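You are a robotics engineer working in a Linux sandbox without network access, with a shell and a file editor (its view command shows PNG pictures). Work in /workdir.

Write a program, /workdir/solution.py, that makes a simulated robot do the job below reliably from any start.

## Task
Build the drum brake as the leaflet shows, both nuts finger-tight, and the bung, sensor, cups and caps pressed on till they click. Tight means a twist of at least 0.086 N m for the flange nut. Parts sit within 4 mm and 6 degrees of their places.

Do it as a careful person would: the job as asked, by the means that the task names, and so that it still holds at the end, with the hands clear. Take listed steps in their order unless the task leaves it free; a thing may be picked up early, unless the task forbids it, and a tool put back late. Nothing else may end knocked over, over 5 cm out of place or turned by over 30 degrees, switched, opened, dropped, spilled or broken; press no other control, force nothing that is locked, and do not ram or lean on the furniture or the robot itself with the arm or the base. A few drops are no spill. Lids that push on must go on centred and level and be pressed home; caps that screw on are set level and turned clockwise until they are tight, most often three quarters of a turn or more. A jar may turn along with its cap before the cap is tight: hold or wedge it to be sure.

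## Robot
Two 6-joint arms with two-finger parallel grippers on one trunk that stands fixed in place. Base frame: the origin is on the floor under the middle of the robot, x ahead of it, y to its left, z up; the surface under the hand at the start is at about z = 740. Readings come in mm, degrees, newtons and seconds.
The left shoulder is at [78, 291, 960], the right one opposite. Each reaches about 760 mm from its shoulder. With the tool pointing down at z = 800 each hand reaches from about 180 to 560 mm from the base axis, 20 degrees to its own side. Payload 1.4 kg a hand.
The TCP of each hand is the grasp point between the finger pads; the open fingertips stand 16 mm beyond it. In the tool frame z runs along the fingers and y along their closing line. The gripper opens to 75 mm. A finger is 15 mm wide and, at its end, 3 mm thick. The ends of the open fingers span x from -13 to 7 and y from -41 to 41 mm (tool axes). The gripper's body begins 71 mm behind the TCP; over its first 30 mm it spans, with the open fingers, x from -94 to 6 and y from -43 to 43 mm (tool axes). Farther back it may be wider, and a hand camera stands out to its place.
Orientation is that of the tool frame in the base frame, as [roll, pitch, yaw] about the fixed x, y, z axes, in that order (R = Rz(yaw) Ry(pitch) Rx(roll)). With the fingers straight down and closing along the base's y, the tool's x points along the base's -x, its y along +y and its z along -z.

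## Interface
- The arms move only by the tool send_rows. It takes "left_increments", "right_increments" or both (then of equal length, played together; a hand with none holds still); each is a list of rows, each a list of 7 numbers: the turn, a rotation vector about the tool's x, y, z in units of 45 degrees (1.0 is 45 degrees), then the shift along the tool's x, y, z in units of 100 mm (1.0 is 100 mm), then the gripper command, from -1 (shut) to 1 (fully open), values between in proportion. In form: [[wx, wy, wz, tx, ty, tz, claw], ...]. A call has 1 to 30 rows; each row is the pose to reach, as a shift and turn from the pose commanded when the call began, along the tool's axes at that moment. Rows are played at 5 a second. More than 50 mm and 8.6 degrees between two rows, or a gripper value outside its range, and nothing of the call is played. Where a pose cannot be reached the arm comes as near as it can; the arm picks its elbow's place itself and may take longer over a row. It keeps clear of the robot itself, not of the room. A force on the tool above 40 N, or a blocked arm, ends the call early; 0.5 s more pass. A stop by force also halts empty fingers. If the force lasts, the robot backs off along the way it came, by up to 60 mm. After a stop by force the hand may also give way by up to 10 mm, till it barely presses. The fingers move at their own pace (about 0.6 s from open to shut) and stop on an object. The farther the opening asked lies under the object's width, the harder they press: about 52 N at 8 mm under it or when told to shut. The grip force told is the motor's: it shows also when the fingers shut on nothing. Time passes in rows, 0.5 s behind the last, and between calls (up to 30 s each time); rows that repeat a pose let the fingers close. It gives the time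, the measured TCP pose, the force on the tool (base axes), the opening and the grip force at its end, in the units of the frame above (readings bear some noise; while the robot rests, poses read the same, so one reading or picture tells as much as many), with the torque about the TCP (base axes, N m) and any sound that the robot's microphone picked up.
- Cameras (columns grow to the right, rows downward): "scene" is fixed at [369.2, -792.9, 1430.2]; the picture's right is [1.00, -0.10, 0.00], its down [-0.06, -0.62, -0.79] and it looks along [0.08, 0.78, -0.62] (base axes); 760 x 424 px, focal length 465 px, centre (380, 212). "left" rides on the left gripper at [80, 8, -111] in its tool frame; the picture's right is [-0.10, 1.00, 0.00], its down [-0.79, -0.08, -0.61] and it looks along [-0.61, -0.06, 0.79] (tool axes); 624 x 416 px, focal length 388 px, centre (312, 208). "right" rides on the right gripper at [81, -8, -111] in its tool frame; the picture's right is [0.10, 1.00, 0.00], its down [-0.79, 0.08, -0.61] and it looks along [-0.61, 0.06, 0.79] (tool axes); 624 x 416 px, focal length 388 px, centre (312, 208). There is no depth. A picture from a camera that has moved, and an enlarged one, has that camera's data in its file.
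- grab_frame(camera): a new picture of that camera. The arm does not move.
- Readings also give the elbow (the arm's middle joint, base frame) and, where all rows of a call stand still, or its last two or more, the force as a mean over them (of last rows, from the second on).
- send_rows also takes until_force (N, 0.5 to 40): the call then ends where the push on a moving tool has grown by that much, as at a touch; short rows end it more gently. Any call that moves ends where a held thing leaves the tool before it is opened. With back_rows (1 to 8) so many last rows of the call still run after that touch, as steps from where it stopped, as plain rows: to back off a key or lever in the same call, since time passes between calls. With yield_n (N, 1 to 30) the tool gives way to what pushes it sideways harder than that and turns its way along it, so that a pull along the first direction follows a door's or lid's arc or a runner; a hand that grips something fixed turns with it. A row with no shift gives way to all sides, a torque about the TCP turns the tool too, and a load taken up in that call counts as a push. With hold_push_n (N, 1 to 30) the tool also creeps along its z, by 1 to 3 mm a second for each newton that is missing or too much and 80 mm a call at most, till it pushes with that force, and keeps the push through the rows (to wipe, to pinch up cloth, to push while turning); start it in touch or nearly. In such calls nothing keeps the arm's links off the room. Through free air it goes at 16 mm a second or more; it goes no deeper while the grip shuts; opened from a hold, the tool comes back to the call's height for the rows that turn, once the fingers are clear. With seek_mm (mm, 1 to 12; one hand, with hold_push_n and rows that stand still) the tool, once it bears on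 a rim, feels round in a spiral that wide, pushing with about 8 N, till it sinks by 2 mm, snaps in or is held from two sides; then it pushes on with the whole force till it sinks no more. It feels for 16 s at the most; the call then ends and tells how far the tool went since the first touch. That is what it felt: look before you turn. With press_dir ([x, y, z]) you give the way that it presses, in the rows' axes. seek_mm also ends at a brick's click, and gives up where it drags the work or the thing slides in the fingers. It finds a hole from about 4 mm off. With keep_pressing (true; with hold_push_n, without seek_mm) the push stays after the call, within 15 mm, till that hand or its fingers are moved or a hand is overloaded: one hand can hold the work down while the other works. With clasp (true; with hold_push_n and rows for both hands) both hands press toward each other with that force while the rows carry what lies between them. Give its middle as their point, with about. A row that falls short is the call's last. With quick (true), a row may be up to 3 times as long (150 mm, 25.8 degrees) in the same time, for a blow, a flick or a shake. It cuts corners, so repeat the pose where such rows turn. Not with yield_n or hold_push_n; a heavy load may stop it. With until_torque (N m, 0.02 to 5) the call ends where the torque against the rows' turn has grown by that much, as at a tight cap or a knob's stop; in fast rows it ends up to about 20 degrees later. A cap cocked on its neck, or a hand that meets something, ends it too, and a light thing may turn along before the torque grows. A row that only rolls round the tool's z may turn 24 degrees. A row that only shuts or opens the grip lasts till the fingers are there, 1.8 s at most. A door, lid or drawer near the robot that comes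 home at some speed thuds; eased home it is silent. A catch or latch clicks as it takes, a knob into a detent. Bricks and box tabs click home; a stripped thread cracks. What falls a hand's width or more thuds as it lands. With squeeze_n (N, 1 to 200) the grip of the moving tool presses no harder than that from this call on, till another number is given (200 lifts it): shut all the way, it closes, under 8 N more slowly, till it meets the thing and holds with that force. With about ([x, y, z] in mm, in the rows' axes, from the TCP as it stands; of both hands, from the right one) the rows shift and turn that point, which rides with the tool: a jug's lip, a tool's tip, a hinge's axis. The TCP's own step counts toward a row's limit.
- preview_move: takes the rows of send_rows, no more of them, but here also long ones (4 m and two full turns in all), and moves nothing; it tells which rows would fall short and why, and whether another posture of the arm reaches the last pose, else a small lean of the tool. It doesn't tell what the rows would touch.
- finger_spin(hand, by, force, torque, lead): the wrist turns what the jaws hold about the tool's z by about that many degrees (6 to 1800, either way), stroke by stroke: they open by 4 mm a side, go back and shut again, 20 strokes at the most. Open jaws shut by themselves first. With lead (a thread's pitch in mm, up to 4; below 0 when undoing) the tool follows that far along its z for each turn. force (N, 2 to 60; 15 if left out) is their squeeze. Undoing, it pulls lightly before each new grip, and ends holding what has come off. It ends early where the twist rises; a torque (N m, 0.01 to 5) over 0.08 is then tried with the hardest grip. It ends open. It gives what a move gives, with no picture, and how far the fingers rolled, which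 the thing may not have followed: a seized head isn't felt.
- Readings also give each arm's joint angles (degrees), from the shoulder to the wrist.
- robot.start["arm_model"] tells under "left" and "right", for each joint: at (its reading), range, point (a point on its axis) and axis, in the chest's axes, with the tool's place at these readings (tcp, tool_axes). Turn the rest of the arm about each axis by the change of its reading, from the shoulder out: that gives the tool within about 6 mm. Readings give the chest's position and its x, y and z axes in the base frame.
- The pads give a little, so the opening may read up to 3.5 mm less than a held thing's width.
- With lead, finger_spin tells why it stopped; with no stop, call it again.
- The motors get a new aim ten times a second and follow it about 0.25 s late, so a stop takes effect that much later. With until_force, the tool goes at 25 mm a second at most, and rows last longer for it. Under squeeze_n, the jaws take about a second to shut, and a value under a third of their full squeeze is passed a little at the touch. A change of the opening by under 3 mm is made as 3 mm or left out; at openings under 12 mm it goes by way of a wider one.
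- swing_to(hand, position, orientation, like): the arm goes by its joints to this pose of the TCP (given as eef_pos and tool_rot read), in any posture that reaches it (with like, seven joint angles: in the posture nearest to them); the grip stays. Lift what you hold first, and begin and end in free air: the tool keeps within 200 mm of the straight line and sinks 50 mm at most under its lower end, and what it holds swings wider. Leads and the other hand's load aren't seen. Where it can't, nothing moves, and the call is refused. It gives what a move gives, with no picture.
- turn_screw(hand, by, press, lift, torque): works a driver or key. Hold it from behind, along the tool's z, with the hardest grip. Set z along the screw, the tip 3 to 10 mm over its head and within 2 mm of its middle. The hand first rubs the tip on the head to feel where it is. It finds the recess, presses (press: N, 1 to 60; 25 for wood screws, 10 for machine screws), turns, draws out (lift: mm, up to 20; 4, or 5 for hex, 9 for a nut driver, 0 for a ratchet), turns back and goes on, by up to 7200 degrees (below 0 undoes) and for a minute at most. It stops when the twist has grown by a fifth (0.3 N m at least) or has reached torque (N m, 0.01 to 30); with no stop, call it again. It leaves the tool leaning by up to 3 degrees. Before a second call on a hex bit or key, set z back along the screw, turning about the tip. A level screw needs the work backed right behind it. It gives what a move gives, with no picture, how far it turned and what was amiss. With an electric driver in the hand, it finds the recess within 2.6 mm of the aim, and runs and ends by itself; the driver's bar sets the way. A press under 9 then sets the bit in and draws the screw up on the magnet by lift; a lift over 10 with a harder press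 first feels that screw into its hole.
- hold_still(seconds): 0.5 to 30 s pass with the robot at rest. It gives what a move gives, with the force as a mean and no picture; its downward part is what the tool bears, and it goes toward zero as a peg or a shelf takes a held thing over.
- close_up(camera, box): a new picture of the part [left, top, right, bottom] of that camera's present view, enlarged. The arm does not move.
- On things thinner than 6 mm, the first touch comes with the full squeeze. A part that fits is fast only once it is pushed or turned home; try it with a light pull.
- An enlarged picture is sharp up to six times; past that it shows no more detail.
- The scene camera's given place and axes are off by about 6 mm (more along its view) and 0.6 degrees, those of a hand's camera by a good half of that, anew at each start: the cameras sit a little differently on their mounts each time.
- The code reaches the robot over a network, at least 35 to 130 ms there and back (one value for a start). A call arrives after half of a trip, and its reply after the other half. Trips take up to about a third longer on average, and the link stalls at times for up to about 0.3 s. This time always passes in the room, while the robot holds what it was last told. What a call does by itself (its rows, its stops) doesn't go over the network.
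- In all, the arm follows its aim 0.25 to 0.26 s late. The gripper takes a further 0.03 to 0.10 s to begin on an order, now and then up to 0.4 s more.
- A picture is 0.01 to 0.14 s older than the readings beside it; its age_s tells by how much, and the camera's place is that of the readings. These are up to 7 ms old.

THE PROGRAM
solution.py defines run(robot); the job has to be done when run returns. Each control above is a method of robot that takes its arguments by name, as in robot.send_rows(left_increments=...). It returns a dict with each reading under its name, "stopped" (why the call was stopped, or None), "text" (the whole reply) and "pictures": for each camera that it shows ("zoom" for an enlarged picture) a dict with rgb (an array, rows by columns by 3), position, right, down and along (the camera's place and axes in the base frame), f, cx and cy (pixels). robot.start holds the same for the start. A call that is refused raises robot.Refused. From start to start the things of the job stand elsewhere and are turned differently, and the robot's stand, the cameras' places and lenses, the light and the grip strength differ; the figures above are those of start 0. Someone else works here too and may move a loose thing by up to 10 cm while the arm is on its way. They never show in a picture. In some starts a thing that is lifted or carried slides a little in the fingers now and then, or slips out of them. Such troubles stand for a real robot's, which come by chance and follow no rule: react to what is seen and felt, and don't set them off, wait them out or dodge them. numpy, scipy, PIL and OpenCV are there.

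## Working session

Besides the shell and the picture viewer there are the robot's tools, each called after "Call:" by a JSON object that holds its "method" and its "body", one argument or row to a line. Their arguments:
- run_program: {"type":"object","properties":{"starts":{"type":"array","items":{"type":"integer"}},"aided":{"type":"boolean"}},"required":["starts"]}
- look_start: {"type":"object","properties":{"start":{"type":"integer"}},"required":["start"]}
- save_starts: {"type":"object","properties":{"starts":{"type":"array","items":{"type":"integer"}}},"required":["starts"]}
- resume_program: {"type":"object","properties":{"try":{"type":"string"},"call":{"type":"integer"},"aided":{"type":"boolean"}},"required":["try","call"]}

Start 0 reads:
time_s: 0.0
left_eef_pos: [296.6, 152.4, 984.9]
left_tool_rot: [-179.7, -0.1, 179.7]
left_force: [0.2, 0.1, 0.1]
left_ft_torque: [-0.03, 0.0, 0.05]
left_width: 74.9
left_grasp_force: 0.1
left_joint angles: [27.6, 9.8, 0.0, 92.8, 77.3, 89.7, 27.3]
left_elbow: [118.0, 270.1, 1220.0]
right_eef_pos: [301.4, -142.6, 985.0]
right_tool_rot: [179.7, -0.1, -179.7]
right_force: [-0.3, -0.2, 0.0]
right_ft_torque: [0.0, -0.01, 0.02]
right_width: 74.9
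right_grasp_force: 0.0
right_joint angles: [28.7, 11.7, 0.0, 90.5, 77.7, 89.7, 28.5]
right_elbow: [123.8, -265.1, 1219.1]
chest position: [0.1, 0.0, 960.0]
chest axes: [[1.0, 0.0, 0.0], [0.0, 1.0, 0.0], [0.0, 0.0, 1.0]]
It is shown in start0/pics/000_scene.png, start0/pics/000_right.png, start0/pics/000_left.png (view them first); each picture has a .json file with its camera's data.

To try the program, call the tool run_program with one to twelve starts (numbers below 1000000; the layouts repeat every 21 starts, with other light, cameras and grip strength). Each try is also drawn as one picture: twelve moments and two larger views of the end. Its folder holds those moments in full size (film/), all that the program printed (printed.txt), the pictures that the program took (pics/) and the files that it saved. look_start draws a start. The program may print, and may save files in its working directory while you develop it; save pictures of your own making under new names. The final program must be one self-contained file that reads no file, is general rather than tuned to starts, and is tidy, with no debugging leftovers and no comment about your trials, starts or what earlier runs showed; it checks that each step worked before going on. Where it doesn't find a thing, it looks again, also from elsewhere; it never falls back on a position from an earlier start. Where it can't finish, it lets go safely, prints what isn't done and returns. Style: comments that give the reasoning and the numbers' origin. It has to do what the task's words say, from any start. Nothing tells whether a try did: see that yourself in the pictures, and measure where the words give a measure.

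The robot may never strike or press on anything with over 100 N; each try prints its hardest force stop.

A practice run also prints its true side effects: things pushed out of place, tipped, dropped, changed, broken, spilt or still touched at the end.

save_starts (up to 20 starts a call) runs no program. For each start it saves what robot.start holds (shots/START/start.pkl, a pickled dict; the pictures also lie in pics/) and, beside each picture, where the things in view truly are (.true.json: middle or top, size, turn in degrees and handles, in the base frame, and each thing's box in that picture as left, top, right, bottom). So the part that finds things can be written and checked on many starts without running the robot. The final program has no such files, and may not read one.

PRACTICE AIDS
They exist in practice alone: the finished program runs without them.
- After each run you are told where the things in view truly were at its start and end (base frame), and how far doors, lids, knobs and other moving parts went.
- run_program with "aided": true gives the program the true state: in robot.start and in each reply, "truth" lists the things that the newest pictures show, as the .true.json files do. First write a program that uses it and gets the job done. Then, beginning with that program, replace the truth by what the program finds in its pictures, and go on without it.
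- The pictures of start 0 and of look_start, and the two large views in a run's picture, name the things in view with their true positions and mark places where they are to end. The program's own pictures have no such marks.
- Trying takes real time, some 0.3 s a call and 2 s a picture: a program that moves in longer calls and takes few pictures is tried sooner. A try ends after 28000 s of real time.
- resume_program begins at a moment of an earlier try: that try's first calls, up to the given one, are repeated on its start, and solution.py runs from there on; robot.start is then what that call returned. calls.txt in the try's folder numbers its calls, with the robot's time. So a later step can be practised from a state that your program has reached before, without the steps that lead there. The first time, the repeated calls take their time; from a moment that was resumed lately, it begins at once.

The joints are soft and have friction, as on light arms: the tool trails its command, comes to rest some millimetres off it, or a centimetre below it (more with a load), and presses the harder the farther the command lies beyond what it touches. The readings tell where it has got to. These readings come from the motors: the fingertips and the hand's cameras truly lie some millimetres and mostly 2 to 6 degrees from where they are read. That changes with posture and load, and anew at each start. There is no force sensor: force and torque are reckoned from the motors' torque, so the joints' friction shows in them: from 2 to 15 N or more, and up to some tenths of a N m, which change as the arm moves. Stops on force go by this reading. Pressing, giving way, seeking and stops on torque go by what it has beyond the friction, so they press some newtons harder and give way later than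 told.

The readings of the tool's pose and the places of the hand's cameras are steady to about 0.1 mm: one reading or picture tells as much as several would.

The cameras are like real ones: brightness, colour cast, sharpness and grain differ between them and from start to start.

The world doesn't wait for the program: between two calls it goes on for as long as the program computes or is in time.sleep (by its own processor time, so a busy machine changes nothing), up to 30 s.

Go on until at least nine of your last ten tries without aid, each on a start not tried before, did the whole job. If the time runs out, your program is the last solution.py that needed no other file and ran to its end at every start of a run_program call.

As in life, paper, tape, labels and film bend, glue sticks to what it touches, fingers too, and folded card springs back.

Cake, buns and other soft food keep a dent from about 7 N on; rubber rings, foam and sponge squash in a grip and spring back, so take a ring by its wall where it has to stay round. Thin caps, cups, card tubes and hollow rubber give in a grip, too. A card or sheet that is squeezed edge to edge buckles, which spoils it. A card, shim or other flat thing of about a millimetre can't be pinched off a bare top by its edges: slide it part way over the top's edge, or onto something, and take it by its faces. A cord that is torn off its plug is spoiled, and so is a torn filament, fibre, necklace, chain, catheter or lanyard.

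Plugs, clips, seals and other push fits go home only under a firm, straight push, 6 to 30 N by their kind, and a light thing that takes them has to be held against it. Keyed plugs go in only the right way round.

```bash
cd /workdir; ls -laR . | head -50; cat start0/pics/*.json; nproc; free -g; python3 -V; pip list 2>/dev/null
```

```text
.:
total 16
drwxr-xr-x  4 agent agent 4096 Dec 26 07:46 .
drwxr-xr-x 22 root  root  4096 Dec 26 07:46 ..
drwxr-xr-x  2 agent agent 4096 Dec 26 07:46 pics
drwxr-xr-x  3 agent agent 4096 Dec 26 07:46 start0

./pics:
total 8
drwxr-xr-x 2 agent agent 4096 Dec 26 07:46 .
drwxr-xr-x 4 agent agent 4096 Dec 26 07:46 ..

./start0:
total 12
drwxr-xr-x 3 agent agent 4096 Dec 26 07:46 .
drwxr-xr-x 4 agent agent 4096 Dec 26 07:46 ..
drwxr-xr-x 2 agent agent 4096 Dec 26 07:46 pics

./start0/pics:
total 1204
drwxr-xr-x 2 agent agent   4096 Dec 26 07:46 .
drwxr-xr-x 3 agent agent   4096 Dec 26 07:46 ..
-rw-r--r-- 1 agent agent    197 Jan  1  1970 000_left.json
-rw-r--r-- 1 agent agent 407924 Jan  1  1970 000_left.png
-rw-r--r-- 1 agent agent    196 Jan  1  1970 000_right.json
-rw-r--r-- 1 agent agent 332760 Jan  1  1970 000_right.png
-rw-r--r-- 1 agent agent    196 Jan  1  1970 000_scene.json
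-rw-r--r-- 1 agent agent 464993 Jan  1  1970 000_scene.png
{"position": [217.1, 160.8, 1095.5], "right": [0.1018, 0.9948, -0.0055], "down": [0.7882, -0.0773, 0.6105], "along": [0.607, -0.0664, -0.7919], "f": 388.5, "cx": 312.0, "cy": 208.0, "age_s": 0.041}{"position": [221.7, -151.9, 1096.0], "right": [-0.1024, 0.9948, 0.0047], "down": [0.7877, 0.0781, 0.611], "along": [0.6075, 0.0663, -0.7916], "f": 388.5, "cx": 312.0, "cy": 208.0, "age_s": 0.022}{"position": [369.2, -792.9, 1430.2], "right": [0.9954, -0.0961, 0.0], "down": [-0.0595, -0.6166, -0.785], "along": [0.0754, 0.7814, -0.6195], "f": 465.0, "cx": 380.0, "cy": 212.0, "age_s": 0.028}2
               total        used        free      shared  buff/cache   available
Mem:               3           0           3           0           0           3
Swap:              0           0           0
Python 3.13.15
```

View /workdir/start0/pics/000_scene.png

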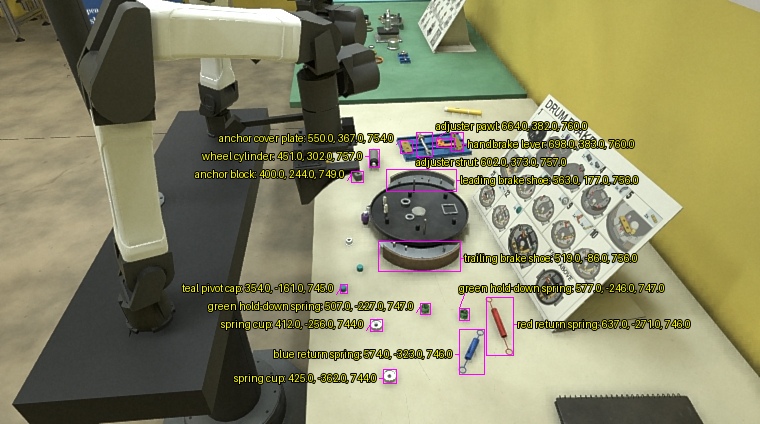

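View /workdir/start0/pics/000_left.png

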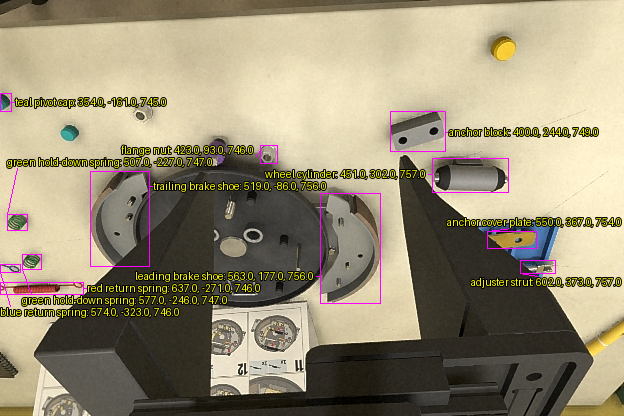

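View /workdir/start0/pics/000_right.png

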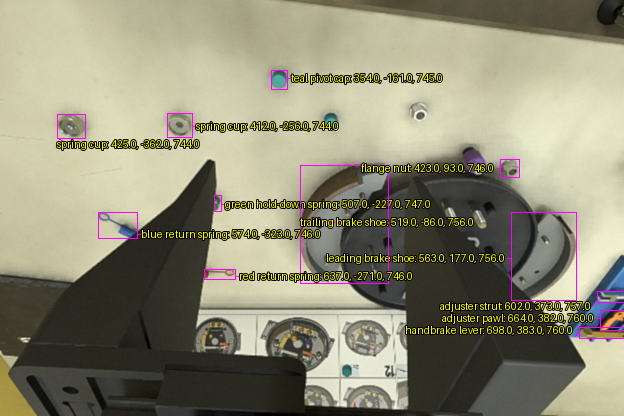

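Call:
{"method": "save_starts", "body": {
  "starts": [0,1,2,3,4,5,6,7,8,9,10,11,12,13,14,15,16,17,18,19]
}}

```text
shots/0: start.pkl, pics/000_scene.true.json, pics/000_right.true.json, pics/000_left.true.json
shots/1: start.pkl, pics/000_scene.true.json, pics/000_right.true.json, pics/000_left.true.json
shots/2: start.pkl, pics/000_scene.true.json, pics/000_right.true.json, pics/000_left.true.json
shots/3: start.pkl, pics/000_scene.true.json, pics/000_right.true.json, pics/000_left.true.json
shots/4: start.pkl, pics/000_scene.true.json, pics/000_right.true.json, pics/000_left.true.json
shots/5: start.pkl, pics/000_scene.true.json, pics/000_right.true.json, pics/000_left.true.json
shots/6: start.pkl, pics/000_scene.true.json, pics/000_right.true.json, pics/000_left.true.json
shots/7: start.pkl, pics/000_scene.true.json, pics/000_right.true.json, pics/000_left.true.json
shots/8: start.pkl, pics/000_scene.true.json, pics/000_right.true.json, pics/000_left.true.json
shots/9: start.pkl, pics/000_scene.true.json, pics/000_right.true.json, pics/000_left.true.json
shots/10: start.pkl, pics/000_scene.true.json, pics/000_right.true.json, pics/000_left.true.json
shots/11: start.pkl, pics/000_scene.true.json, pics/000_right.true.json, pics/000_left.true.json
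shots/12: start.pkl, pics/000_scene.true.json, pics/000_right.true.json, pics/000_left.true.json
shots/13: start.pkl, pics/000_scene.true.json, pics/000_right.true.json, pics/000_left.true.json
shots/14: start.pkl, pics/000_scene.true.json, pics/000_right.true.json, pics/000_left.true.json
shots/15: start.pkl, pics/000_scene.true.json, pics/000_right.true.json, pics/000_left.true.json
shots/16: start.pkl, pics/000_scene.true.json, pics/000_right.true.json, pics/000_left.true.json
shots/17: start.pkl, pics/000_scene.true.json, pics/000_right.true.json, pics/000_left.true.json
shots/18: start.pkl, pics/000_scene.true.json, pics/000_right.true.json, pics/000_left.true.json
shots/19: start.pkl, pics/000_scene.true.json, pics/000_right.true.json, pics/000_left.true.json
```

```bash
cd /workdir; python3 -c "
import pickle, numpy as np
d=pickle.load(open('shots/0/start.pkl','rb'))
for k,v in d.items():
    if k=='pictures':
        for c,p in v.items(): print(c,{a:(b if a!='rgb' else b.shape) for a,b in p.items()})
    else: print(k,':',v)
"
python3 - <<'E'
import json,glob,collections
for s in range(20):
    th={}
    for f in glob.glob(f'/workdir/shots/{s}/pics/*.true.json'):
        for t in json.load(open(f))['things']:
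            th[(t['name'],tuple(t['centre']))]=t
    print(s,len(th))
    if s<5:
        for k in sorted(th): print('   ',{a:b for a,b in th[k].items() if a!='box'})
E
```

```text
stopped : None
text : time_s: 0.0
left_eef_pos: [296.6, 152.4, 984.9]
left_tool_rot: [-179.7, -0.1, 179.7]
left_force: [0.2, 0.1, 0.1]
left_ft_torque: [-0.03, 0.0, 0.05]
left_width: 74.9
left_grasp_force: 0.1
left_joint angles: [27.6, 9.8, 0.0, 92.8, 77.3, 89.7, 27.3]
left_elbow: [118.0, 270.1, 1220.0]
right_eef_pos: [301.4, -142.6, 985.0]
right_tool_rot: [179.7, -0.1, -179.7]
right_force: [-0.3, -0.2, 0.0]
right_ft_torque: [0.0, -0.01, 0.02]
right_width: 74.9
right_grasp_force: 0.0
right_joint angles: [28.7, 11.7, 0.0, 90.5, 77.7, 89.7, 28.5]
right_elbow: [123.8, -265.1, 1219.1]
chest position: [0.1, 0.0, 960.0]
chest axes: [[1.0, 0.0, 0.0], [0.0, 1.0, 0.0], [0.0, 0.0, 1.0]]
time_s : 0.0
left_eef_pos : [296.6, 152.4, 984.9]
left_tool_rot : [-179.7, -0.1, 179.7]
left_force : [0.2, 0.1, 0.1]
left_ft_torque : [-0.03, 0.0, 0.05]
left_width : 74.9
left_grasp_force : 0.1
left_joint angles : [27.6, 9.8, 0.0, 92.8, 77.3, 89.7, 27.3]
left_elbow : [118.0, 270.1, 1220.0]
right_eef_pos : [301.4, -142.6, 985.0]
right_tool_rot : [179.7, -0.1, -179.7]
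right_force : [-0.3, -0.2, 0.0]
right_ft_torque : [0.0, -0.01, 0.02]
right_width : 74.9
right_grasp_force : 0.0
right_joint angles : [28.7, 11.7, 0.0, 90.5, 77.7, 89.7, 28.5]
right_elbow : [123.8, -265.1, 1219.1]
chest position : [0.1, 0.0, 960.0]
chest axes : [[1.0, 0.0, 0.0], [0.0, 1.0, 0.0], [0.0, 0.0, 1.0]]
scene {'position': array([ 369.2, -792.9, 1430.2]), 'right': array([ 0.9954, -0.0961,  0.    ]), 'down': array([-0.0595, -0.6166, -0.785 ]), 'along': array([ 0.0754,  0.7814, -0.6195]), 'f': 465.0, 'cx': 380.0, 'cy': 212.0, 'age_s': 0.028, 'rgb': (424, 760, 3)}
right {'position': array([ 221.7, -151.9, 1096. ]), 'right': array([-0.1024,  0.9948,  0.0047]), 'down': array([0.7877, 0.0781, 0.611 ]), 'along': array([ 0.6075,  0.0663, -0.7916]), 'f': 388.5, 'cx': 312.0, 'cy': 208.0, 'age_s': 0.022, 'rgb': (416, 624, 3)}
left {'position': array([ 217.1,  160.8, 1095.5]), 'right': array([ 0.1018,  0.9948, -0.0055]), 'down': array([ 0.7882, -0.0773,  0.6105]), 'along': array([ 0.607 , -0.0664, -0.7919]), 'f': 388.5, 'cx': 312.0, 'cy': 208.0, 'age_s': 0.041, 'rgb': (416, 624, 3)}
arm_model : {'left': {'at': [27.61, 9.81, 0.0, 92.84, 77.3, 89.69, 27.33], 'range': [[-148.0, 173.0], [-88.0, 118.0], [0.0, 0.0], [2.0, 175.0], [-88.0, 88.0], [2.0, 178.0], [-118.0, 118.0]], 'point': [[60.0, 300.0, -40.9], [77.7, 290.7, 0.0], [77.7, 290.7, 0.0], [117.6, 269.9, 260.1], [341.1, 153.0, 265.0], [376.1, 134.7, 191.1], [341.1, 152.8, 155.7]], 'axis': [[0.0, 0.0, -1.0], [0.4635, 0.8861, 0.0], [0.0, 0.0, 0.0], [0.4635, 0.8861, 0.0], [0.4635, 0.8861, 0.0], [0.8861, -0.4635, 0.0008], [0.0018, 0.0052, 1.0]], 'slides': [False, False, False, False, False, False, False], 'tcp': [296.8, 152.3, 24.8], 'tool_axes': [[-1.0, 0.0049, 0.0018], [0.0049, 1.0, -0.0052], [-0.0018, -0.0052, -1.0]]}, 'right':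 {'at': [28.73, 11.7, 0.0, 90.54, 77.68, 89.74, 28.47], 'range': [[-148.0, 173.0], [-88.0, 118.0], [0.0, 0.0], [2.0, 175.0], [-88.0, 88.0], [2.0, 178.0], [-118.0, 118.0]], 'point': [[60.0, -300.0, -40.9], [77.5, -290.4, 0.0], [77.5, -290.4, 0.0], [124.5, -264.6, 258.5], [345.6, -143.4, 265.2], [380.3, -124.4, 191.2], [345.6, -143.2, 155.9]], 'axis': [[0.0, 0.0, 1.0], [-0.4807, 0.8769, 0.0], [0.0, 0.0, 0.0], [-0.4807, 0.8769, 0.0], [-0.4807, 0.8769, 0.0], [-0.8769, -0.4807, -0.0013], [-0.0011, 0.0047, -1.0]], 'slides': [False, False, False, False, False, False, False], 'tcp': [301.5, -142.8, 24.9], 'tool_axes': [[-1.0, -0.0045, 0.0011], [-0.0045, 1.0, 0.0047], [-0.0011, 0.0047, -1.0]]}}
0 16
    {'name': 'adjuster pawl', 'centre': [664.0, 382.0, 760.0], 'size': [49.0, 48.0, 15.0], 'yaw': 6.0, 'tilt': 0, 'foot_top_z': [753.0, 768.0]}
    {'name': 'adjuster strut', 'centre': [602.0, 373.0, 757.0], 'size': [128.0, 19.0, 19.0], 'yaw': -84.0, 'tilt': 0, 'foot_top_z': [747.0, 767.0]}
    {'name': 'anchor block', 'centre': [400.0, 244.0, 749.0], 'size': [48.0, 20.0, 18.0], 'yaw': -72.0, 'tilt': 0, 'foot_top_z': [740.0, 758.0]}
    {'name': 'anchor cover plate', 'centre': [550.0, 367.0, 754.0], 'size': [68.0, 22.0, 3.0], 'yaw': -84.0, 'tilt': 0, 'foot_top_z': [753.0, 756.0]}
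    {'name': 'blue return spring', 'centre': [574.0, -323.0, 746.0], 'size': [101.0, 13.0, 12.0], 'yaw': -124.0, 'tilt': 0, 'foot_top_z': [740.0, 752.0]}
    {'name': 'flange nut', 'centre': [423.0, 93.0, 746.0], 'size': [17.0, 17.0, 12.0], 'yaw': -60.0, 'tilt': 0, 'foot_top_z': [740.0, 752.0]}
    {'name': 'green hold-down spring', 'centre': [507.0, -227.0, 747.0], 'size': [17.0, 17.0, 14.0], 'yaw': -55.0, 'tilt': 0, 'foot_top_z': [740.0, 754.0]}
    {'name': 'green hold-down spring', 'centre': [577.0, -246.0, 747.0], 'size': [17.0, 17.0, 14.0], 'yaw': -95.0, 'tilt': 0, 'foot_top_z': [740.0, 754.0]}
    {'name': 'handbrake lever', 'centre': [698.0, 383.0, 760.0], 'size': [31.0, 104.0, 15.0], 'yaw': 6.0, 'tilt': 0, 'foot_top_z': [753.0, 768.0]}
    {'name': 'leading brake shoe', 'centre': [563.0, 177.0, 756.0], 'size': [75.0, 176.0, 33.0], 'yaw': -100.0, 'tilt': 0, 'foot_top_z': [740.0, 773.0]}
    {'name': 'red return spring', 'centre': [637.0, -271.0, 746.0], 'size': [133.0, 13.0, 12.0], 'yaw': -89.0, 'tilt': 0, 'foot_top_z': [740.0, 752.0]}
    {'name': 'spring cup', 'centre': [412.0, -256.0, 744.0], 'size': [22.0, 22.0, 9.0], 'yaw': -56.0, 'tilt': 0, 'foot_top_z': [740.0, 749.0]}
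    {'name': 'spring cup', 'centre': [425.0, -362.0, 744.0], 'size': [22.0, 22.0, 9.0], 'yaw': -115.0, 'tilt': 0, 'foot_top_z': [740.0, 749.0]}
    {'name': 'teal pivot cap', 'centre': [354.0, -161.0, 745.0], 'size': [14.0, 14.0, 10.0], 'yaw': -127.0, 'tilt': 0, 'foot_top_z': [740.0, 750.0]}
    {'name': 'trailing brake shoe', 'centre': [519.0, -86.0, 756.0], 'size': [75.0, 176.0, 33.0], 'yaw': -95.0, 'tilt': 0, 'foot_top_z': [740.0, 773.0]}
    {'name': 'wheel cylinder', 'centre': [451.0, 302.0, 757.0], 'size': [76.0, 27.0, 34.0], 'yaw': -94.0, 'tilt': 0, 'foot_top_z': [740.0, 774.0]}
1 16
    {'name': 'adjuster pawl', 'centre': [655.0, 402.0, 760.0], 'size': [49.0, 48.0, 15.0], 'yaw': -2.0, 'tilt': 0, 'foot_top_z': [753.0, 768.0]}
    {'name': 'adjuster strut', 'centre': [592.0, 401.0, 757.0], 'size': [128.0, 19.0, 19.0], 'yaw': -92.0, 'tilt': 0, 'foot_top_z': [747.0, 767.0]}
    {'name': 'anchor block', 'centre': [471.0, 382.0, 749.0], 'size': [48.0, 20.0, 18.0], 'yaw': -110.0, 'tilt': 0, 'foot_top_z': [740.0, 758.0]}
    {'name': 'anchor cover plate', 'centre': [540.0, 403.0, 754.0], 'size': [68.0, 22.0, 3.0], 'yaw': -92.0, 'tilt': 0, 'foot_top_z': [753.0, 756.0]}
    {'name': 'blue return spring', 'centre': [689.0, -283.0, 746.0], 'size': [101.0, 13.0, 12.0], 'yaw': -99.0, 'tilt': 0, 'foot_top_z': [740.0, 752.0]}
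    {'name': 'flange nut', 'centre': [344.0, 105.0, 746.0], 'size': [17.0, 17.0, 12.0], 'yaw': -68.0, 'tilt': 0, 'foot_top_z': [740.0, 752.0]}
    {'name': 'green hold-down spring', 'centre': [559.0, -255.0, 747.0], 'size': [17.0, 17.0, 14.0], 'yaw': -66.0, 'tilt': 0, 'foot_top_z': [740.0, 754.0]}
    {'name': 'green hold-down spring', 'centre': [615.0, -249.0, 747.0], 'size': [17.0, 17.0, 14.0], 'yaw': -63.0, 'tilt': 0, 'foot_top_z': [740.0, 754.0]}
    {'name': 'handbrake lever', 'centre': [689.0, 399.0, 760.0], 'size': [31.0, 104.0, 15.0], 'yaw': -2.0, 'tilt': 0, 'foot_top_z': [753.0, 768.0]}
    {'name': 'leading brake shoe', 'centre': [524.0, 176.0, 756.0], 'size': [75.0, 176.0, 33.0], 'yaw': -84.0, 'tilt': 0, 'foot_top_z': [740.0, 773.0]}
    {'name': 'red return spring', 'centre': [757.0, -275.0, 746.0], 'size': [133.0, 13.0, 12.0], 'yaw': -87.0, 'tilt': 0, 'foot_top_z': [740.0, 752.0]}
    {'name': 'spring cup', 'centre': [443.0, -276.0, 744.0], 'size': [22.0, 22.0, 9.0], 'yaw': -62.0, 'tilt': 0, 'foot_top_z': [740.0, 749.0]}
    {'name': 'spring cup', 'centre': [545.0, -330.0, 744.0], 'size': [22.0, 22.0, 9.0], 'yaw': -73.0, 'tilt': 0, 'foot_top_z': [740.0, 749.0]}
    {'name': 'teal pivot cap', 'centre': [465.0, -218.0, 745.0], 'size': [14.0, 14.0, 10.0], 'yaw': -80.0, 'tilt': 0, 'foot_top_z': [740.0, 750.0]}
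    {'name': 'trailing brake shoe', 'centre': [510.0, -89.0, 756.0], 'size': [75.0, 176.0, 33.0], 'yaw': -107.0, 'tilt': 0, 'foot_top_z': [740.0, 773.0]}
    {'name': 'wheel cylinder', 'centre': [398.0, 240.0, 757.0], 'size': [76.0, 27.0, 34.0], 'yaw': -89.0, 'tilt': 0, 'foot_top_z': [740.0, 774.0]}
2 16
    {'name': 'adjuster pawl', 'centre': [673.0, 420.0, 760.0], 'size': [49.0, 48.0, 15.0], 'yaw': 19.0, 'tilt': 0, 'foot_top_z': [753.0, 768.0]}
    {'name': 'adjuster strut', 'centre': [614.0, 397.0, 757.0], 'size': [128.0, 19.0, 19.0], 'yaw': -71.0, 'tilt': 0, 'foot_top_z': [747.0, 767.0]}
    {'name': 'anchor block', 'centre': [413.0, 352.0, 749.0], 'size': [48.0, 20.0, 18.0], 'yaw': -61.0, 'tilt': 0, 'foot_top_z': [740.0, 758.0]}
    {'name': 'anchor cover plate', 'centre': [565.0, 380.0, 754.0], 'size': [68.0, 22.0, 3.0], 'yaw': -71.0, 'tilt': 0, 'foot_top_z': [753.0, 756.0]}
    {'name': 'blue return spring', 'centre': [567.0, -264.0, 746.0], 'size': [101.0, 13.0, 12.0], 'yaw': -83.0, 'tilt': 0, 'foot_top_z': [740.0, 752.0]}
    {'name': 'flange nut', 'centre': [316.0, 4.0, 746.0], 'size': [17.0, 17.0, 12.0], 'yaw': -82.0, 'tilt': 0, 'foot_top_z': [740.0, 752.0]}
    {'name': 'green hold-down spring', 'centre': [391.0, -278.0, 747.0], 'size': [17.0, 17.0, 14.0], 'yaw': -100.0, 'tilt': 0, 'foot_top_z': [740.0, 754.0]}
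    {'name': 'green hold-down spring', 'centre': [429.0, -129.0, 747.0], 'size': [17.0, 17.0, 14.0], 'yaw': -71.0, 'tilt': 0, 'foot_top_z': [740.0, 754.0]}
    {'name': 'handbrake lever', 'centre': [705.0, 429.0, 760.0], 'size': [31.0, 104.0, 15.0], 'yaw': 19.0, 'tilt': 0, 'foot_top_z': [753.0, 768.0]}
    {'name': 'leading brake shoe', 'centre': [534.0, 201.0, 756.0], 'size': [75.0, 176.0, 33.0], 'yaw': -110.0, 'tilt': 0, 'foot_top_z': [740.0, 773.0]}
    {'name': 'red return spring', 'centre': [650.0, -323.0, 746.0], 'size': [133.0, 13.0, 12.0], 'yaw': -62.0, 'tilt': 0, 'foot_top_z': [740.0, 752.0]}
    {'name': 'spring cup', 'centre': [418.0, -215.0, 744.0], 'size': [22.0, 22.0, 9.0], 'yaw': -88.0, 'tilt': 0, 'foot_top_z': [740.0, 749.0]}
    {'name': 'spring cup', 'centre': [464.0, -324.0, 744.0], 'size': [22.0, 22.0, 9.0], 'yaw': -59.0, 'tilt': 0, 'foot_top_z': [740.0, 749.0]}
    {'name': 'teal pivot cap', 'centre': [364.0, -69.0, 745.0], 'size': [14.0, 14.0, 10.0], 'yaw': -99.0, 'tilt': 0, 'foot_top_z': [740.0, 750.0]}
    {'name': 'trailing brake shoe', 'centre': [553.0, -117.0, 756.0], 'size': [75.0, 176.0, 33.0], 'yaw': -119.0, 'tilt': 0, 'foot_top_z': [740.0, 773.0]}
    {'name': 'wheel cylinder', 'centre': [340.0, 223.0, 757.0], 'size': [76.0, 27.0, 34.0], 'yaw': -111.0, 'tilt': 0, 'foot_top_z': [740.0, 774.0]}
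3 16
    {'name': 'adjuster pawl', 'centre': [571.0, 372.0, 760.0], 'size': [49.0, 48.0, 15.0], 'yaw': 2.0, 'tilt': 0, 'foot_top_z': [753.0, 768.0]}
    {'name': 'adjuster strut', 'centre': [508.0, 367.0, 757.0], 'size': [128.0, 19.0, 19.0], 'yaw': -88.0, 'tilt': 0, 'foot_top_z': [747.0, 767.0]}
    {'name': 'anchor block', 'centre': [333.0, 346.0, 749.0], 'size': [48.0, 20.0, 18.0], 'yaw': -57.0, 'tilt': 0, 'foot_top_z': [740.0, 758.0]}
    {'name': 'anchor cover plate', 'centre': [456.0, 365.0, 754.0], 'size': [68.0, 22.0, 3.0], 'yaw': -88.0, 'tilt': 0, 'foot_top_z': [753.0, 756.0]}
    {'name': 'blue return spring', 'centre': [660.0, -261.0, 746.0], 'size': [101.0, 13.0, 12.0], 'yaw': -123.0, 'tilt': 0, 'foot_top_z': [740.0, 752.0]}
    {'name': 'flange nut', 'centre': [338.0, -10.0, 746.0], 'size': [17.0, 17.0, 12.0], 'yaw': -100.0, 'tilt': 0, 'foot_top_z': [740.0, 752.0]}
    {'name': 'green hold-down spring', 'centre': [531.0, -357.0, 747.0], 'size': [17.0, 17.0, 14.0], 'yaw': -101.0, 'tilt': 0, 'foot_top_z': [740.0, 754.0]}
    {'name': 'green hold-down spring', 'centre': [545.0, -263.0, 747.0], 'size': [17.0, 17.0, 14.0], 'yaw': -109.0, 'tilt': 0, 'foot_top_z': [740.0, 754.0]}
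    {'name': 'handbrake lever', 'centre': [605.0, 371.0, 760.0], 'size': [31.0, 104.0, 15.0], 'yaw': 2.0, 'tilt': 0, 'foot_top_z': [753.0, 768.0]}
    {'name': 'leading brake shoe', 'centre': [555.0, 181.0, 756.0], 'size': [75.0, 176.0, 33.0], 'yaw': -124.0, 'tilt': 0, 'foot_top_z': [740.0, 773.0]}
    {'name': 'red return spring', 'centre': [725.0, -254.0, 746.0], 'size': [133.0, 13.0, 12.0], 'yaw': -84.0, 'tilt': 0, 'foot_top_z': [740.0, 752.0]}
    {'name': 'spring cup', 'centre': [391.0, -289.0, 744.0], 'size': [22.0, 22.0, 9.0], 'yaw': -114.0, 'tilt': 0, 'foot_top_z': [740.0, 749.0]}
    {'name': 'spring cup', 'centre': [435.0, -294.0, 744.0], 'size': [22.0, 22.0, 9.0], 'yaw': -60.0, 'tilt': 0, 'foot_top_z': [740.0, 749.0]}
    {'name': 'teal pivot cap', 'centre': [318.0, -113.0, 745.0], 'size': [14.0, 14.0, 10.0], 'yaw': -88.0, 'tilt': 0, 'foot_top_z': [740.0, 750.0]}
    {'name': 'trailing brake shoe', 'centre': [506.0, -134.0, 756.0], 'size': [75.0, 176.0, 33.0], 'yaw': -77.0, 'tilt': 0, 'foot_top_z': [740.0, 773.0]}
    {'name': 'wheel cylinder', 'centre': [344.0, 241.0, 757.0], 'size': [76.0, 27.0, 34.0], 'yaw': -102.0, 'tilt': 0, 'foot_top_z': [740.0, 774.0]}
4 16
    {'name': 'adjuster pawl', 'centre': [615.0, 433.0, 760.0], 'size': [49.0, 48.0, 15.0], 'yaw': 28.0, 'tilt': 0, 'foot_top_z': [753.0, 768.0]}
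    {'name': 'adjuster strut', 'centre': [560.0, 401.0, 757.0], 'size': [128.0, 19.0, 19.0], 'yaw': -62.0, 'tilt': 0, 'foot_top_z': [747.0, 767.0]}
    {'name': 'anchor block', 'centre': [419.0, 331.0, 749.0], 'size': [48.0, 20.0, 18.0], 'yaw': -88.0, 'tilt': 0, 'foot_top_z': [740.0, 758.0]}
    {'name': 'anchor cover plate', 'centre': [515.0, 376.0, 754.0], 'size': [68.0, 22.0, 3.0], 'yaw': -62.0, 'tilt': 0, 'foot_top_z': [753.0, 756.0]}
    {'name': 'blue return spring', 'centre': [662.0, -248.0, 746.0], 'size': [101.0, 13.0, 12.0], 'yaw': -117.0, 'tilt': 0, 'foot_top_z': [740.0, 752.0]}
    {'name': 'flange nut', 'centre': [396.0, 39.0, 746.0], 'size': [17.0, 17.0, 12.0], 'yaw': -98.0, 'tilt': 0, 'foot_top_z': [740.0, 752.0]}
    {'name': 'green hold-down spring', 'centre': [391.0, -294.0, 747.0], 'size': [17.0, 17.0, 14.0], 'yaw': -107.0, 'tilt': 0, 'foot_top_z': [740.0, 754.0]}
    {'name': 'green hold-down spring', 'centre': [491.0, -264.0, 747.0], 'size': [17.0, 17.0, 14.0], 'yaw': -97.0, 'tilt': 0, 'foot_top_z': [740.0, 754.0]}
    {'name': 'handbrake lever', 'centre': [645.0, 448.0, 760.0], 'size': [31.0, 104.0, 15.0], 'yaw': 28.0, 'tilt': 0, 'foot_top_z': [753.0, 768.0]}
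    {'name': 'leading brake shoe', 'centre': [628.0, 167.0, 756.0], 'size': [75.0, 176.0, 33.0], 'yaw': -114.0, 'tilt': 0, 'foot_top_z': [740.0, 773.0]}
    {'name': 'red return spring', 'centre': [602.0, -263.0, 746.0], 'size': [133.0, 13.0, 12.0], 'yaw': -92.0, 'tilt': 0, 'foot_top_z': [740.0, 752.0]}
    {'name': 'spring cup', 'centre': [428.0, -201.0, 744.0], 'size': [22.0, 22.0, 9.0], 'yaw': -82.0, 'tilt': 0, 'foot_top_z': [740.0, 749.0]}
    {'name': 'spring cup', 'centre': [562.0, -314.0, 744.0], 'size': [22.0, 22.0, 9.0], 'yaw': -80.0, 'tilt': 0, 'foot_top_z': [740.0, 749.0]}
    {'name': 'teal pivot cap', 'centre': [428.0, -132.0, 745.0], 'size': [14.0, 14.0, 10.0], 'yaw': -96.0, 'tilt': 0, 'foot_top_z': [740.0, 750.0]}
    {'name': 'trailing brake shoe', 'centre': [593.0, -117.0, 756.0], 'size': [75.0, 176.0, 33.0], 'yaw': -76.0, 'tilt': 0, 'foot_top_z': [740.0, 773.0]}
    {'name': 'wheel cylinder', 'centre': [387.0, 199.0, 757.0], 'size': [76.0, 27.0, 34.0], 'yaw': -107.0, 'tilt': 0, 'foot_top_z': [740.0, 774.0]}
5 16
6 16
7 16
8 16
9 16
10 16
11 16
12 16
13 16
14 16
15 16
16 16
17 16
18 16
19 16
```

```bash
cd /workdir; mkdir -p v; python3 - <<'E'
from PIL import Image
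for g in range(0,20,6):
    W=Image.new('RGB',(760*2,424*3))
    for i in range(6):
        if g+i<20:
            W.paste(Image.open(f'shots/{g+i}/pics/000_scene.png'),((i%2)*760,(i//2)*424))
    W.save(f'v/sc{g}.png')
E
```

```text
(no output)
```

View /workdir/v/sc0.png

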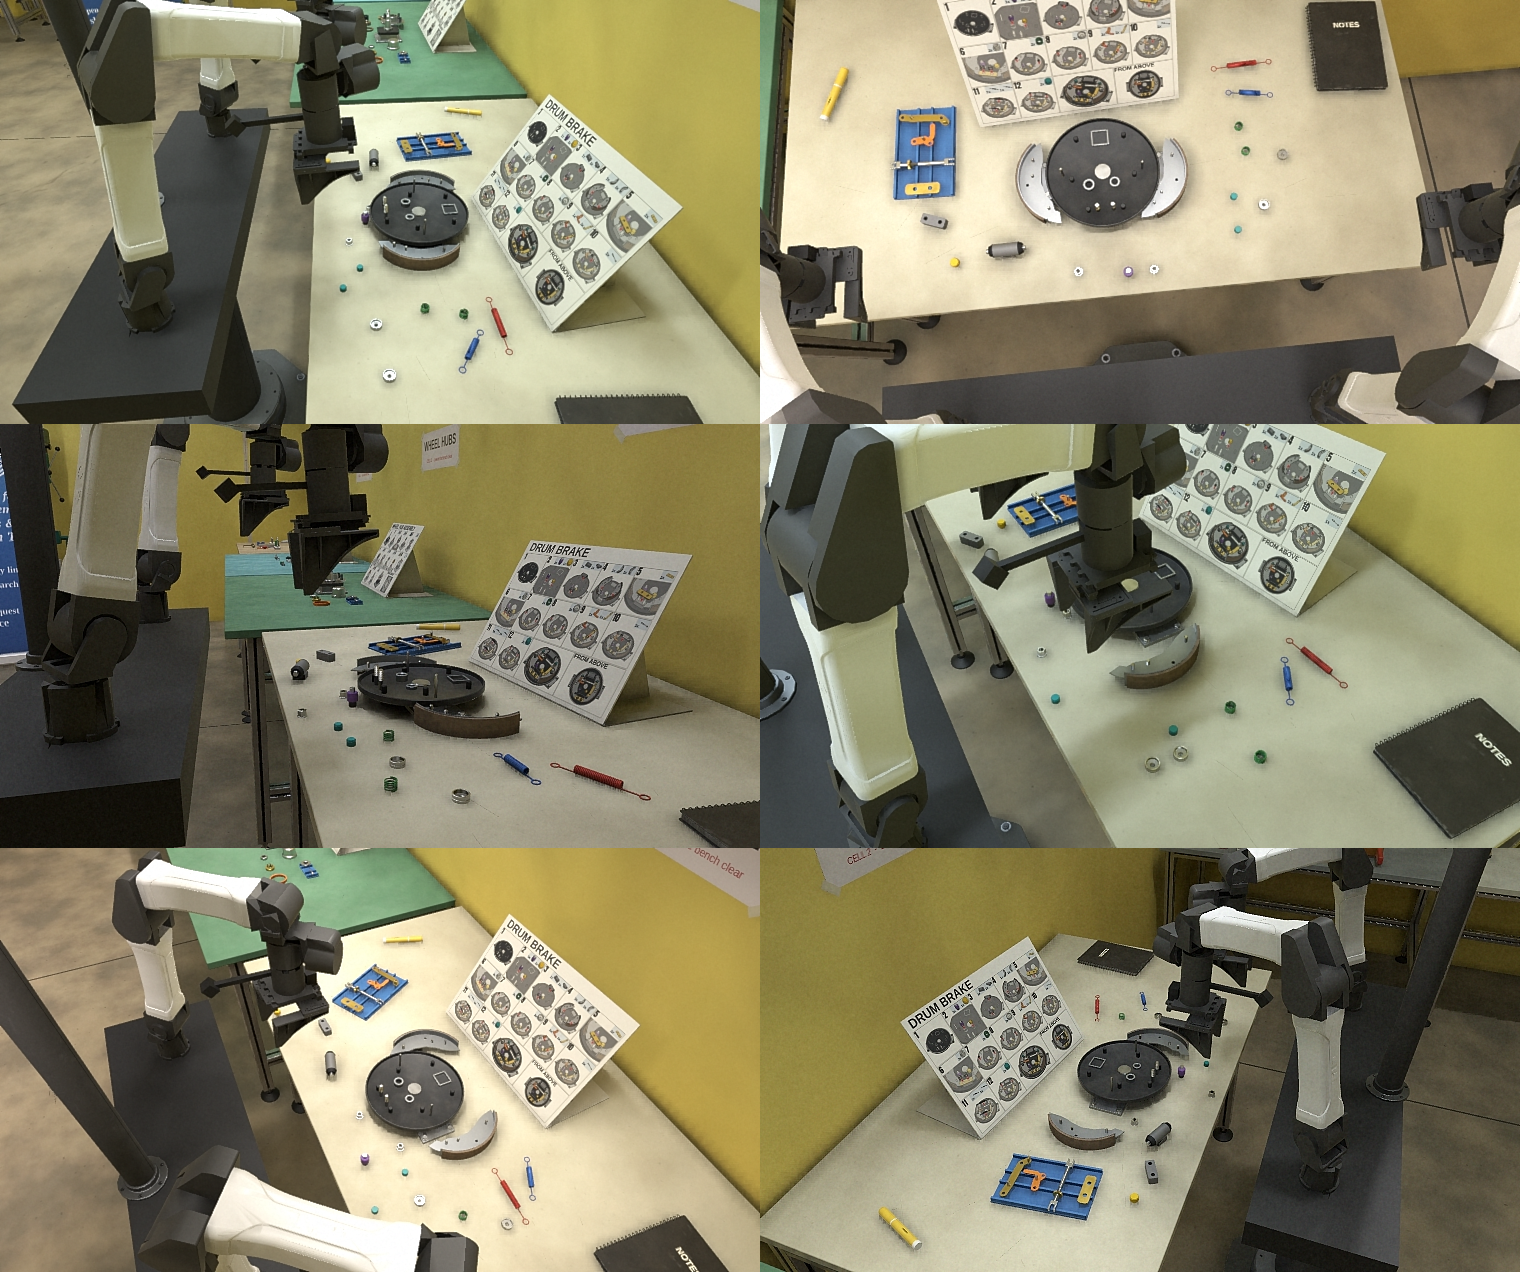

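View /workdir/v/sc6.png

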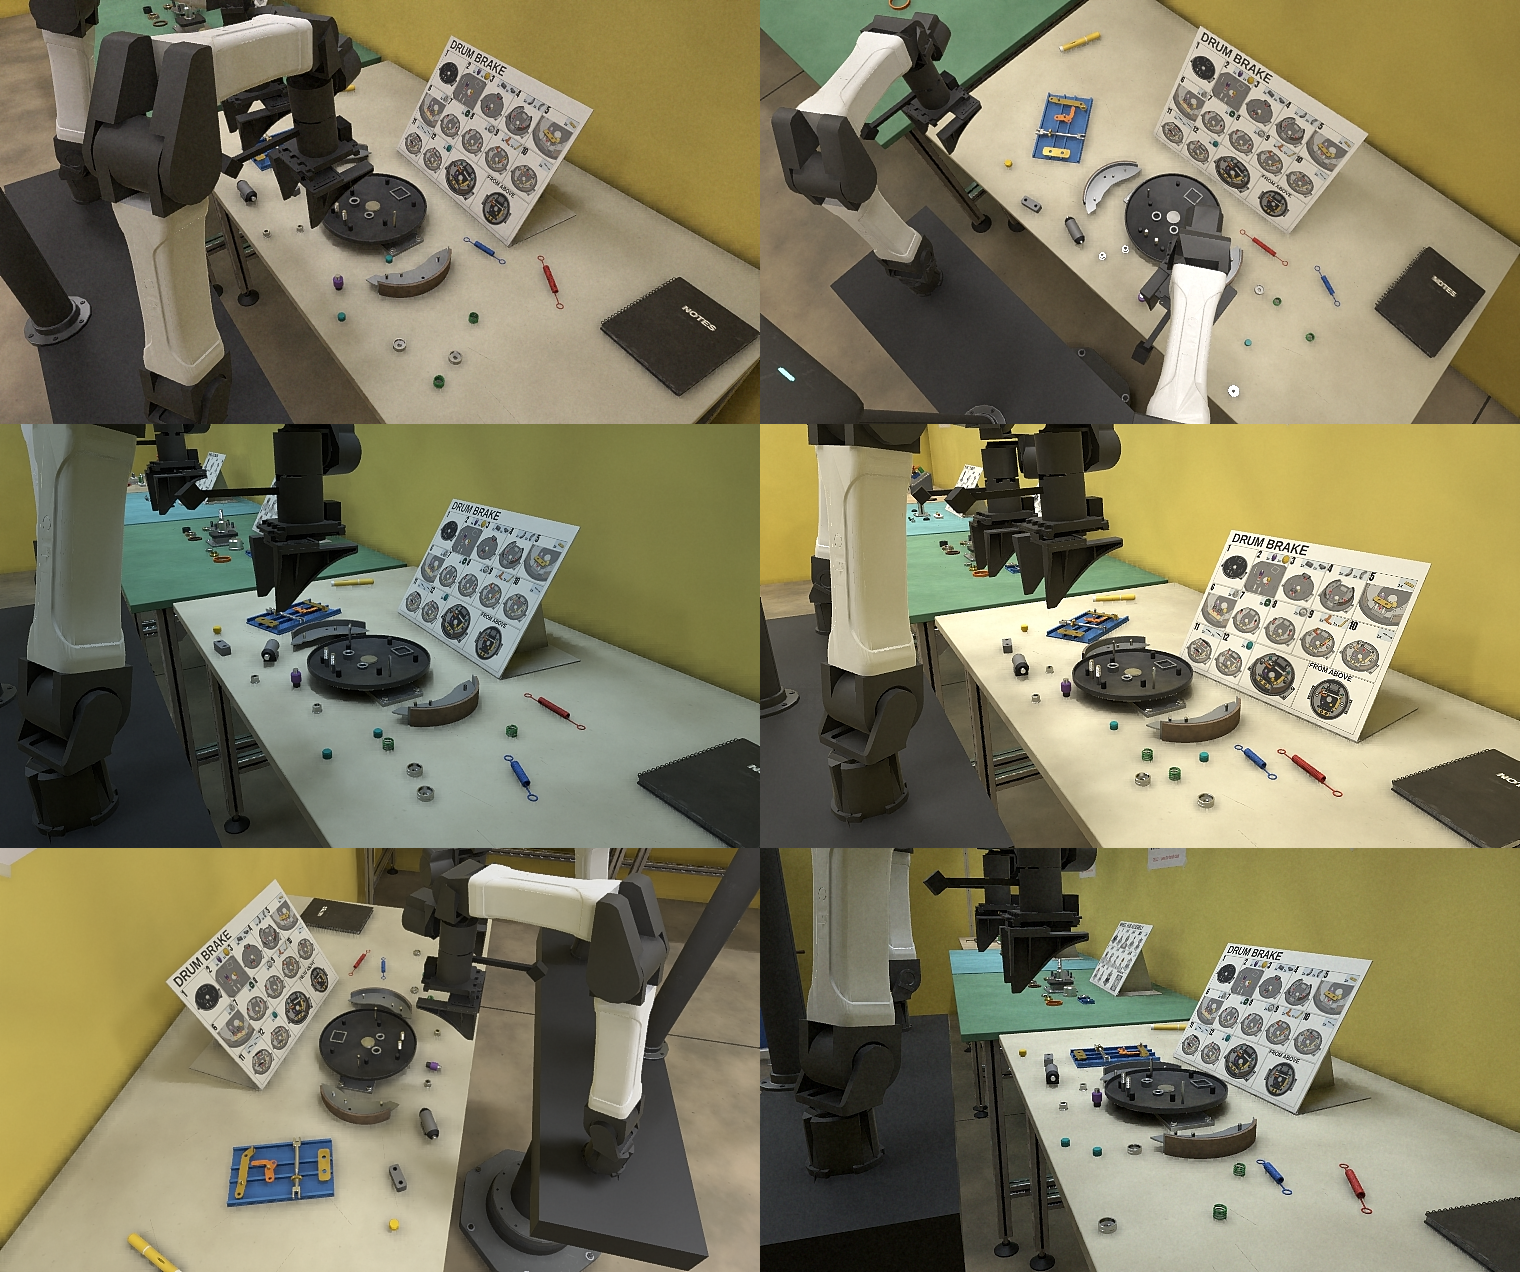

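View /workdir/v/sc12.png

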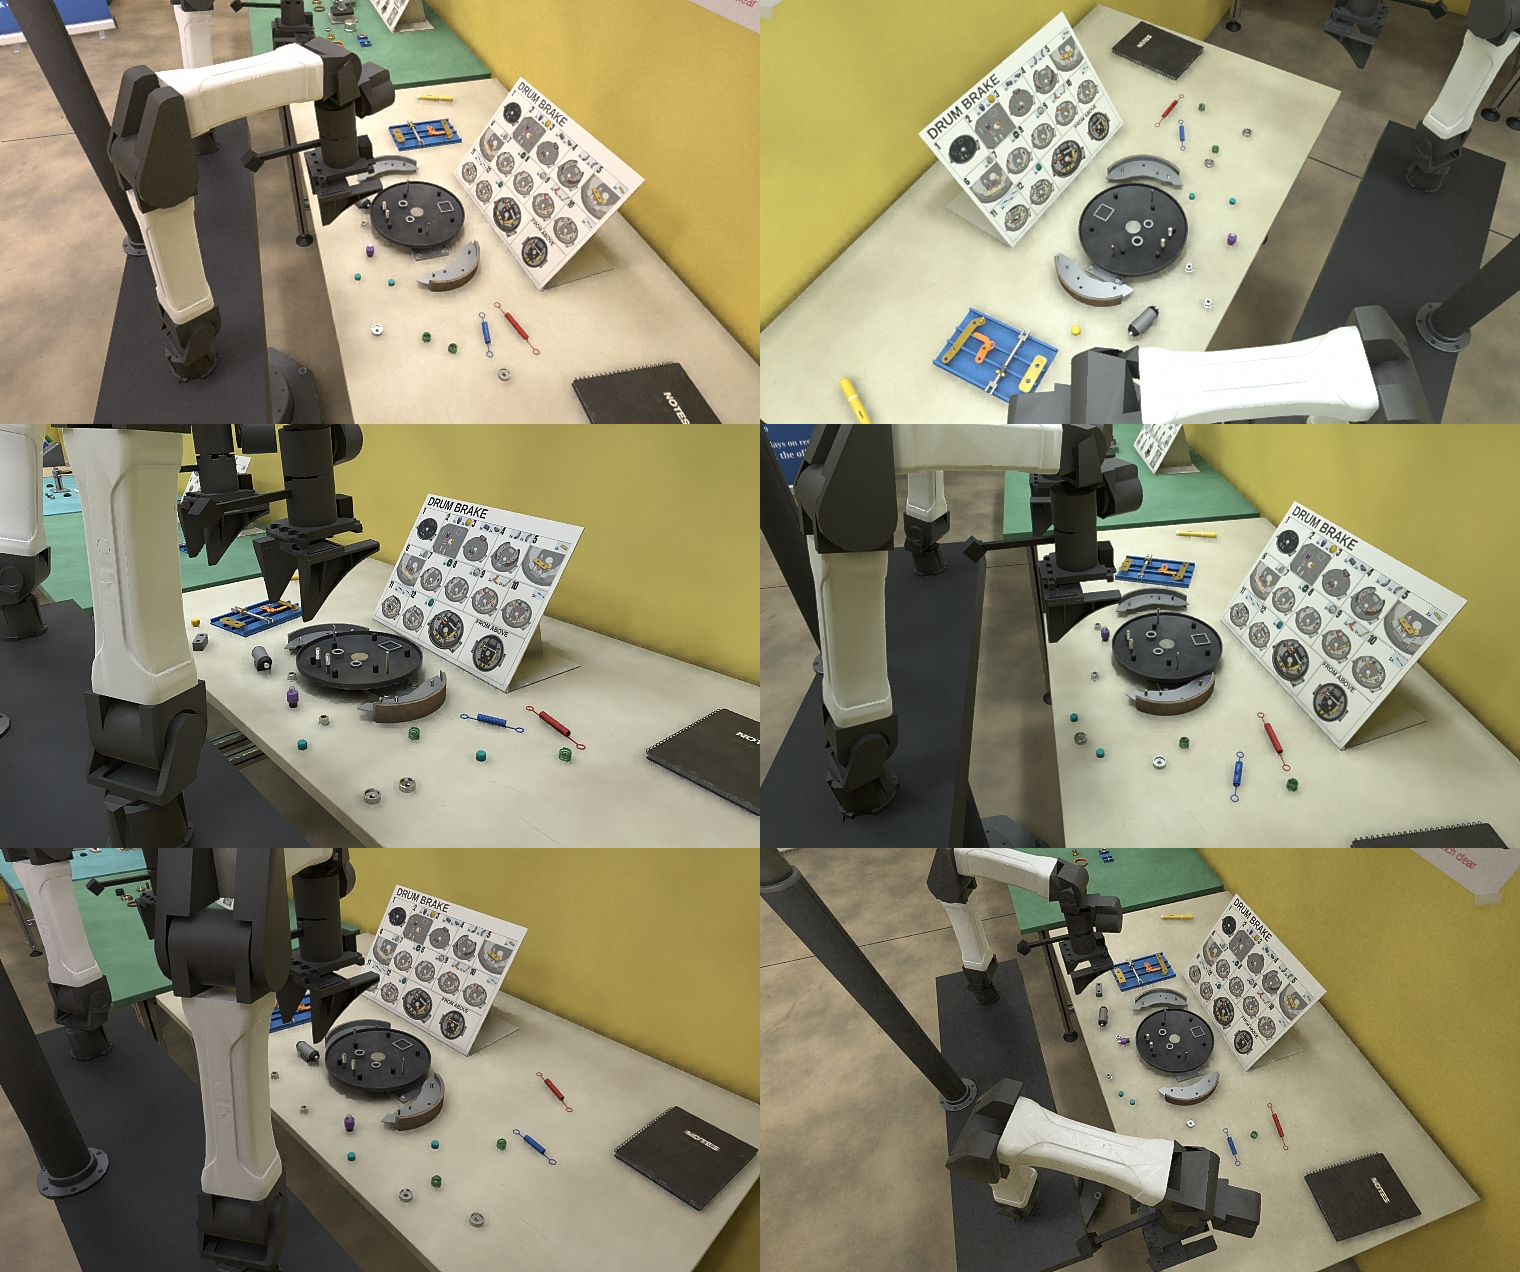

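Call:
{"method": "look_start", "body": {
  "start": 1
}}

```text
time_s: 0.0
left_eef_pos: [263.4, 454.7, 983.9]
left_tool_rot: [179.6, 0.1, -179.8]
left_force: [-0.3, 0.7, 0.5]
left_ft_torque: [0.06, -0.02, -0.05]
left_width: 74.9
left_grasp_force: 0.0
left_joint angles: [-31.9, 4.0, 0.0, 99.5, 76.2, 90.3, -31.7]
left_elbow: [93.0, 319.9, 1223.0]
right_eef_pos: [255.9, -465.1, 1027.2]
right_tool_rot: [-179.4, 0.0, 179.7]
right_force: [0.2, -0.5, 0.6]
right_ft_torque: [-0.03, -0.02, 0.01]
right_width: 74.9
right_grasp_force: 0.0
right_joint angles: [-34.2, 4.7, 0.0, 89.0, 86.0, 90.5, -34.0]
right_elbow: [94.0, -323.0, 1223.0]
chest position: [-0.1, 0.0, 959.8]
chest axes: [[1.0, 0.0, 0.0], [0.0, 1.0, 0.0], [0.0, 0.0, 1.0]]
pictures: runs/002_start1/pics/000_scene.png, runs/002_start1/pics/000_right.png, runs/002_start1/pics/000_left.png
```

```bash
cd /workdir; cat > solution.py <<'E'
import numpy as np, time
def run(robot):
    print([m for m in dir(robot) if not m.startswith('_')])
    boxes=[[430,95,690,330]]
    for r in range(3):
        for c in range(3):
            boxes.append([440+c*75,105+r*65,440+c*75+110,105+r*65+90])
    boxes.append([300,190,450,320])
    boxes.append([270,160,390,230])
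    for b in boxes:
        r=robot.close_up(camera='scene',box=b)
        print(r['text']); 
        for k,p in r['pictures'].items(): print(k,{a:(b if a!='rgb' else b.shape) for a,b in p.items()})
E
```

```text
(no output)
```

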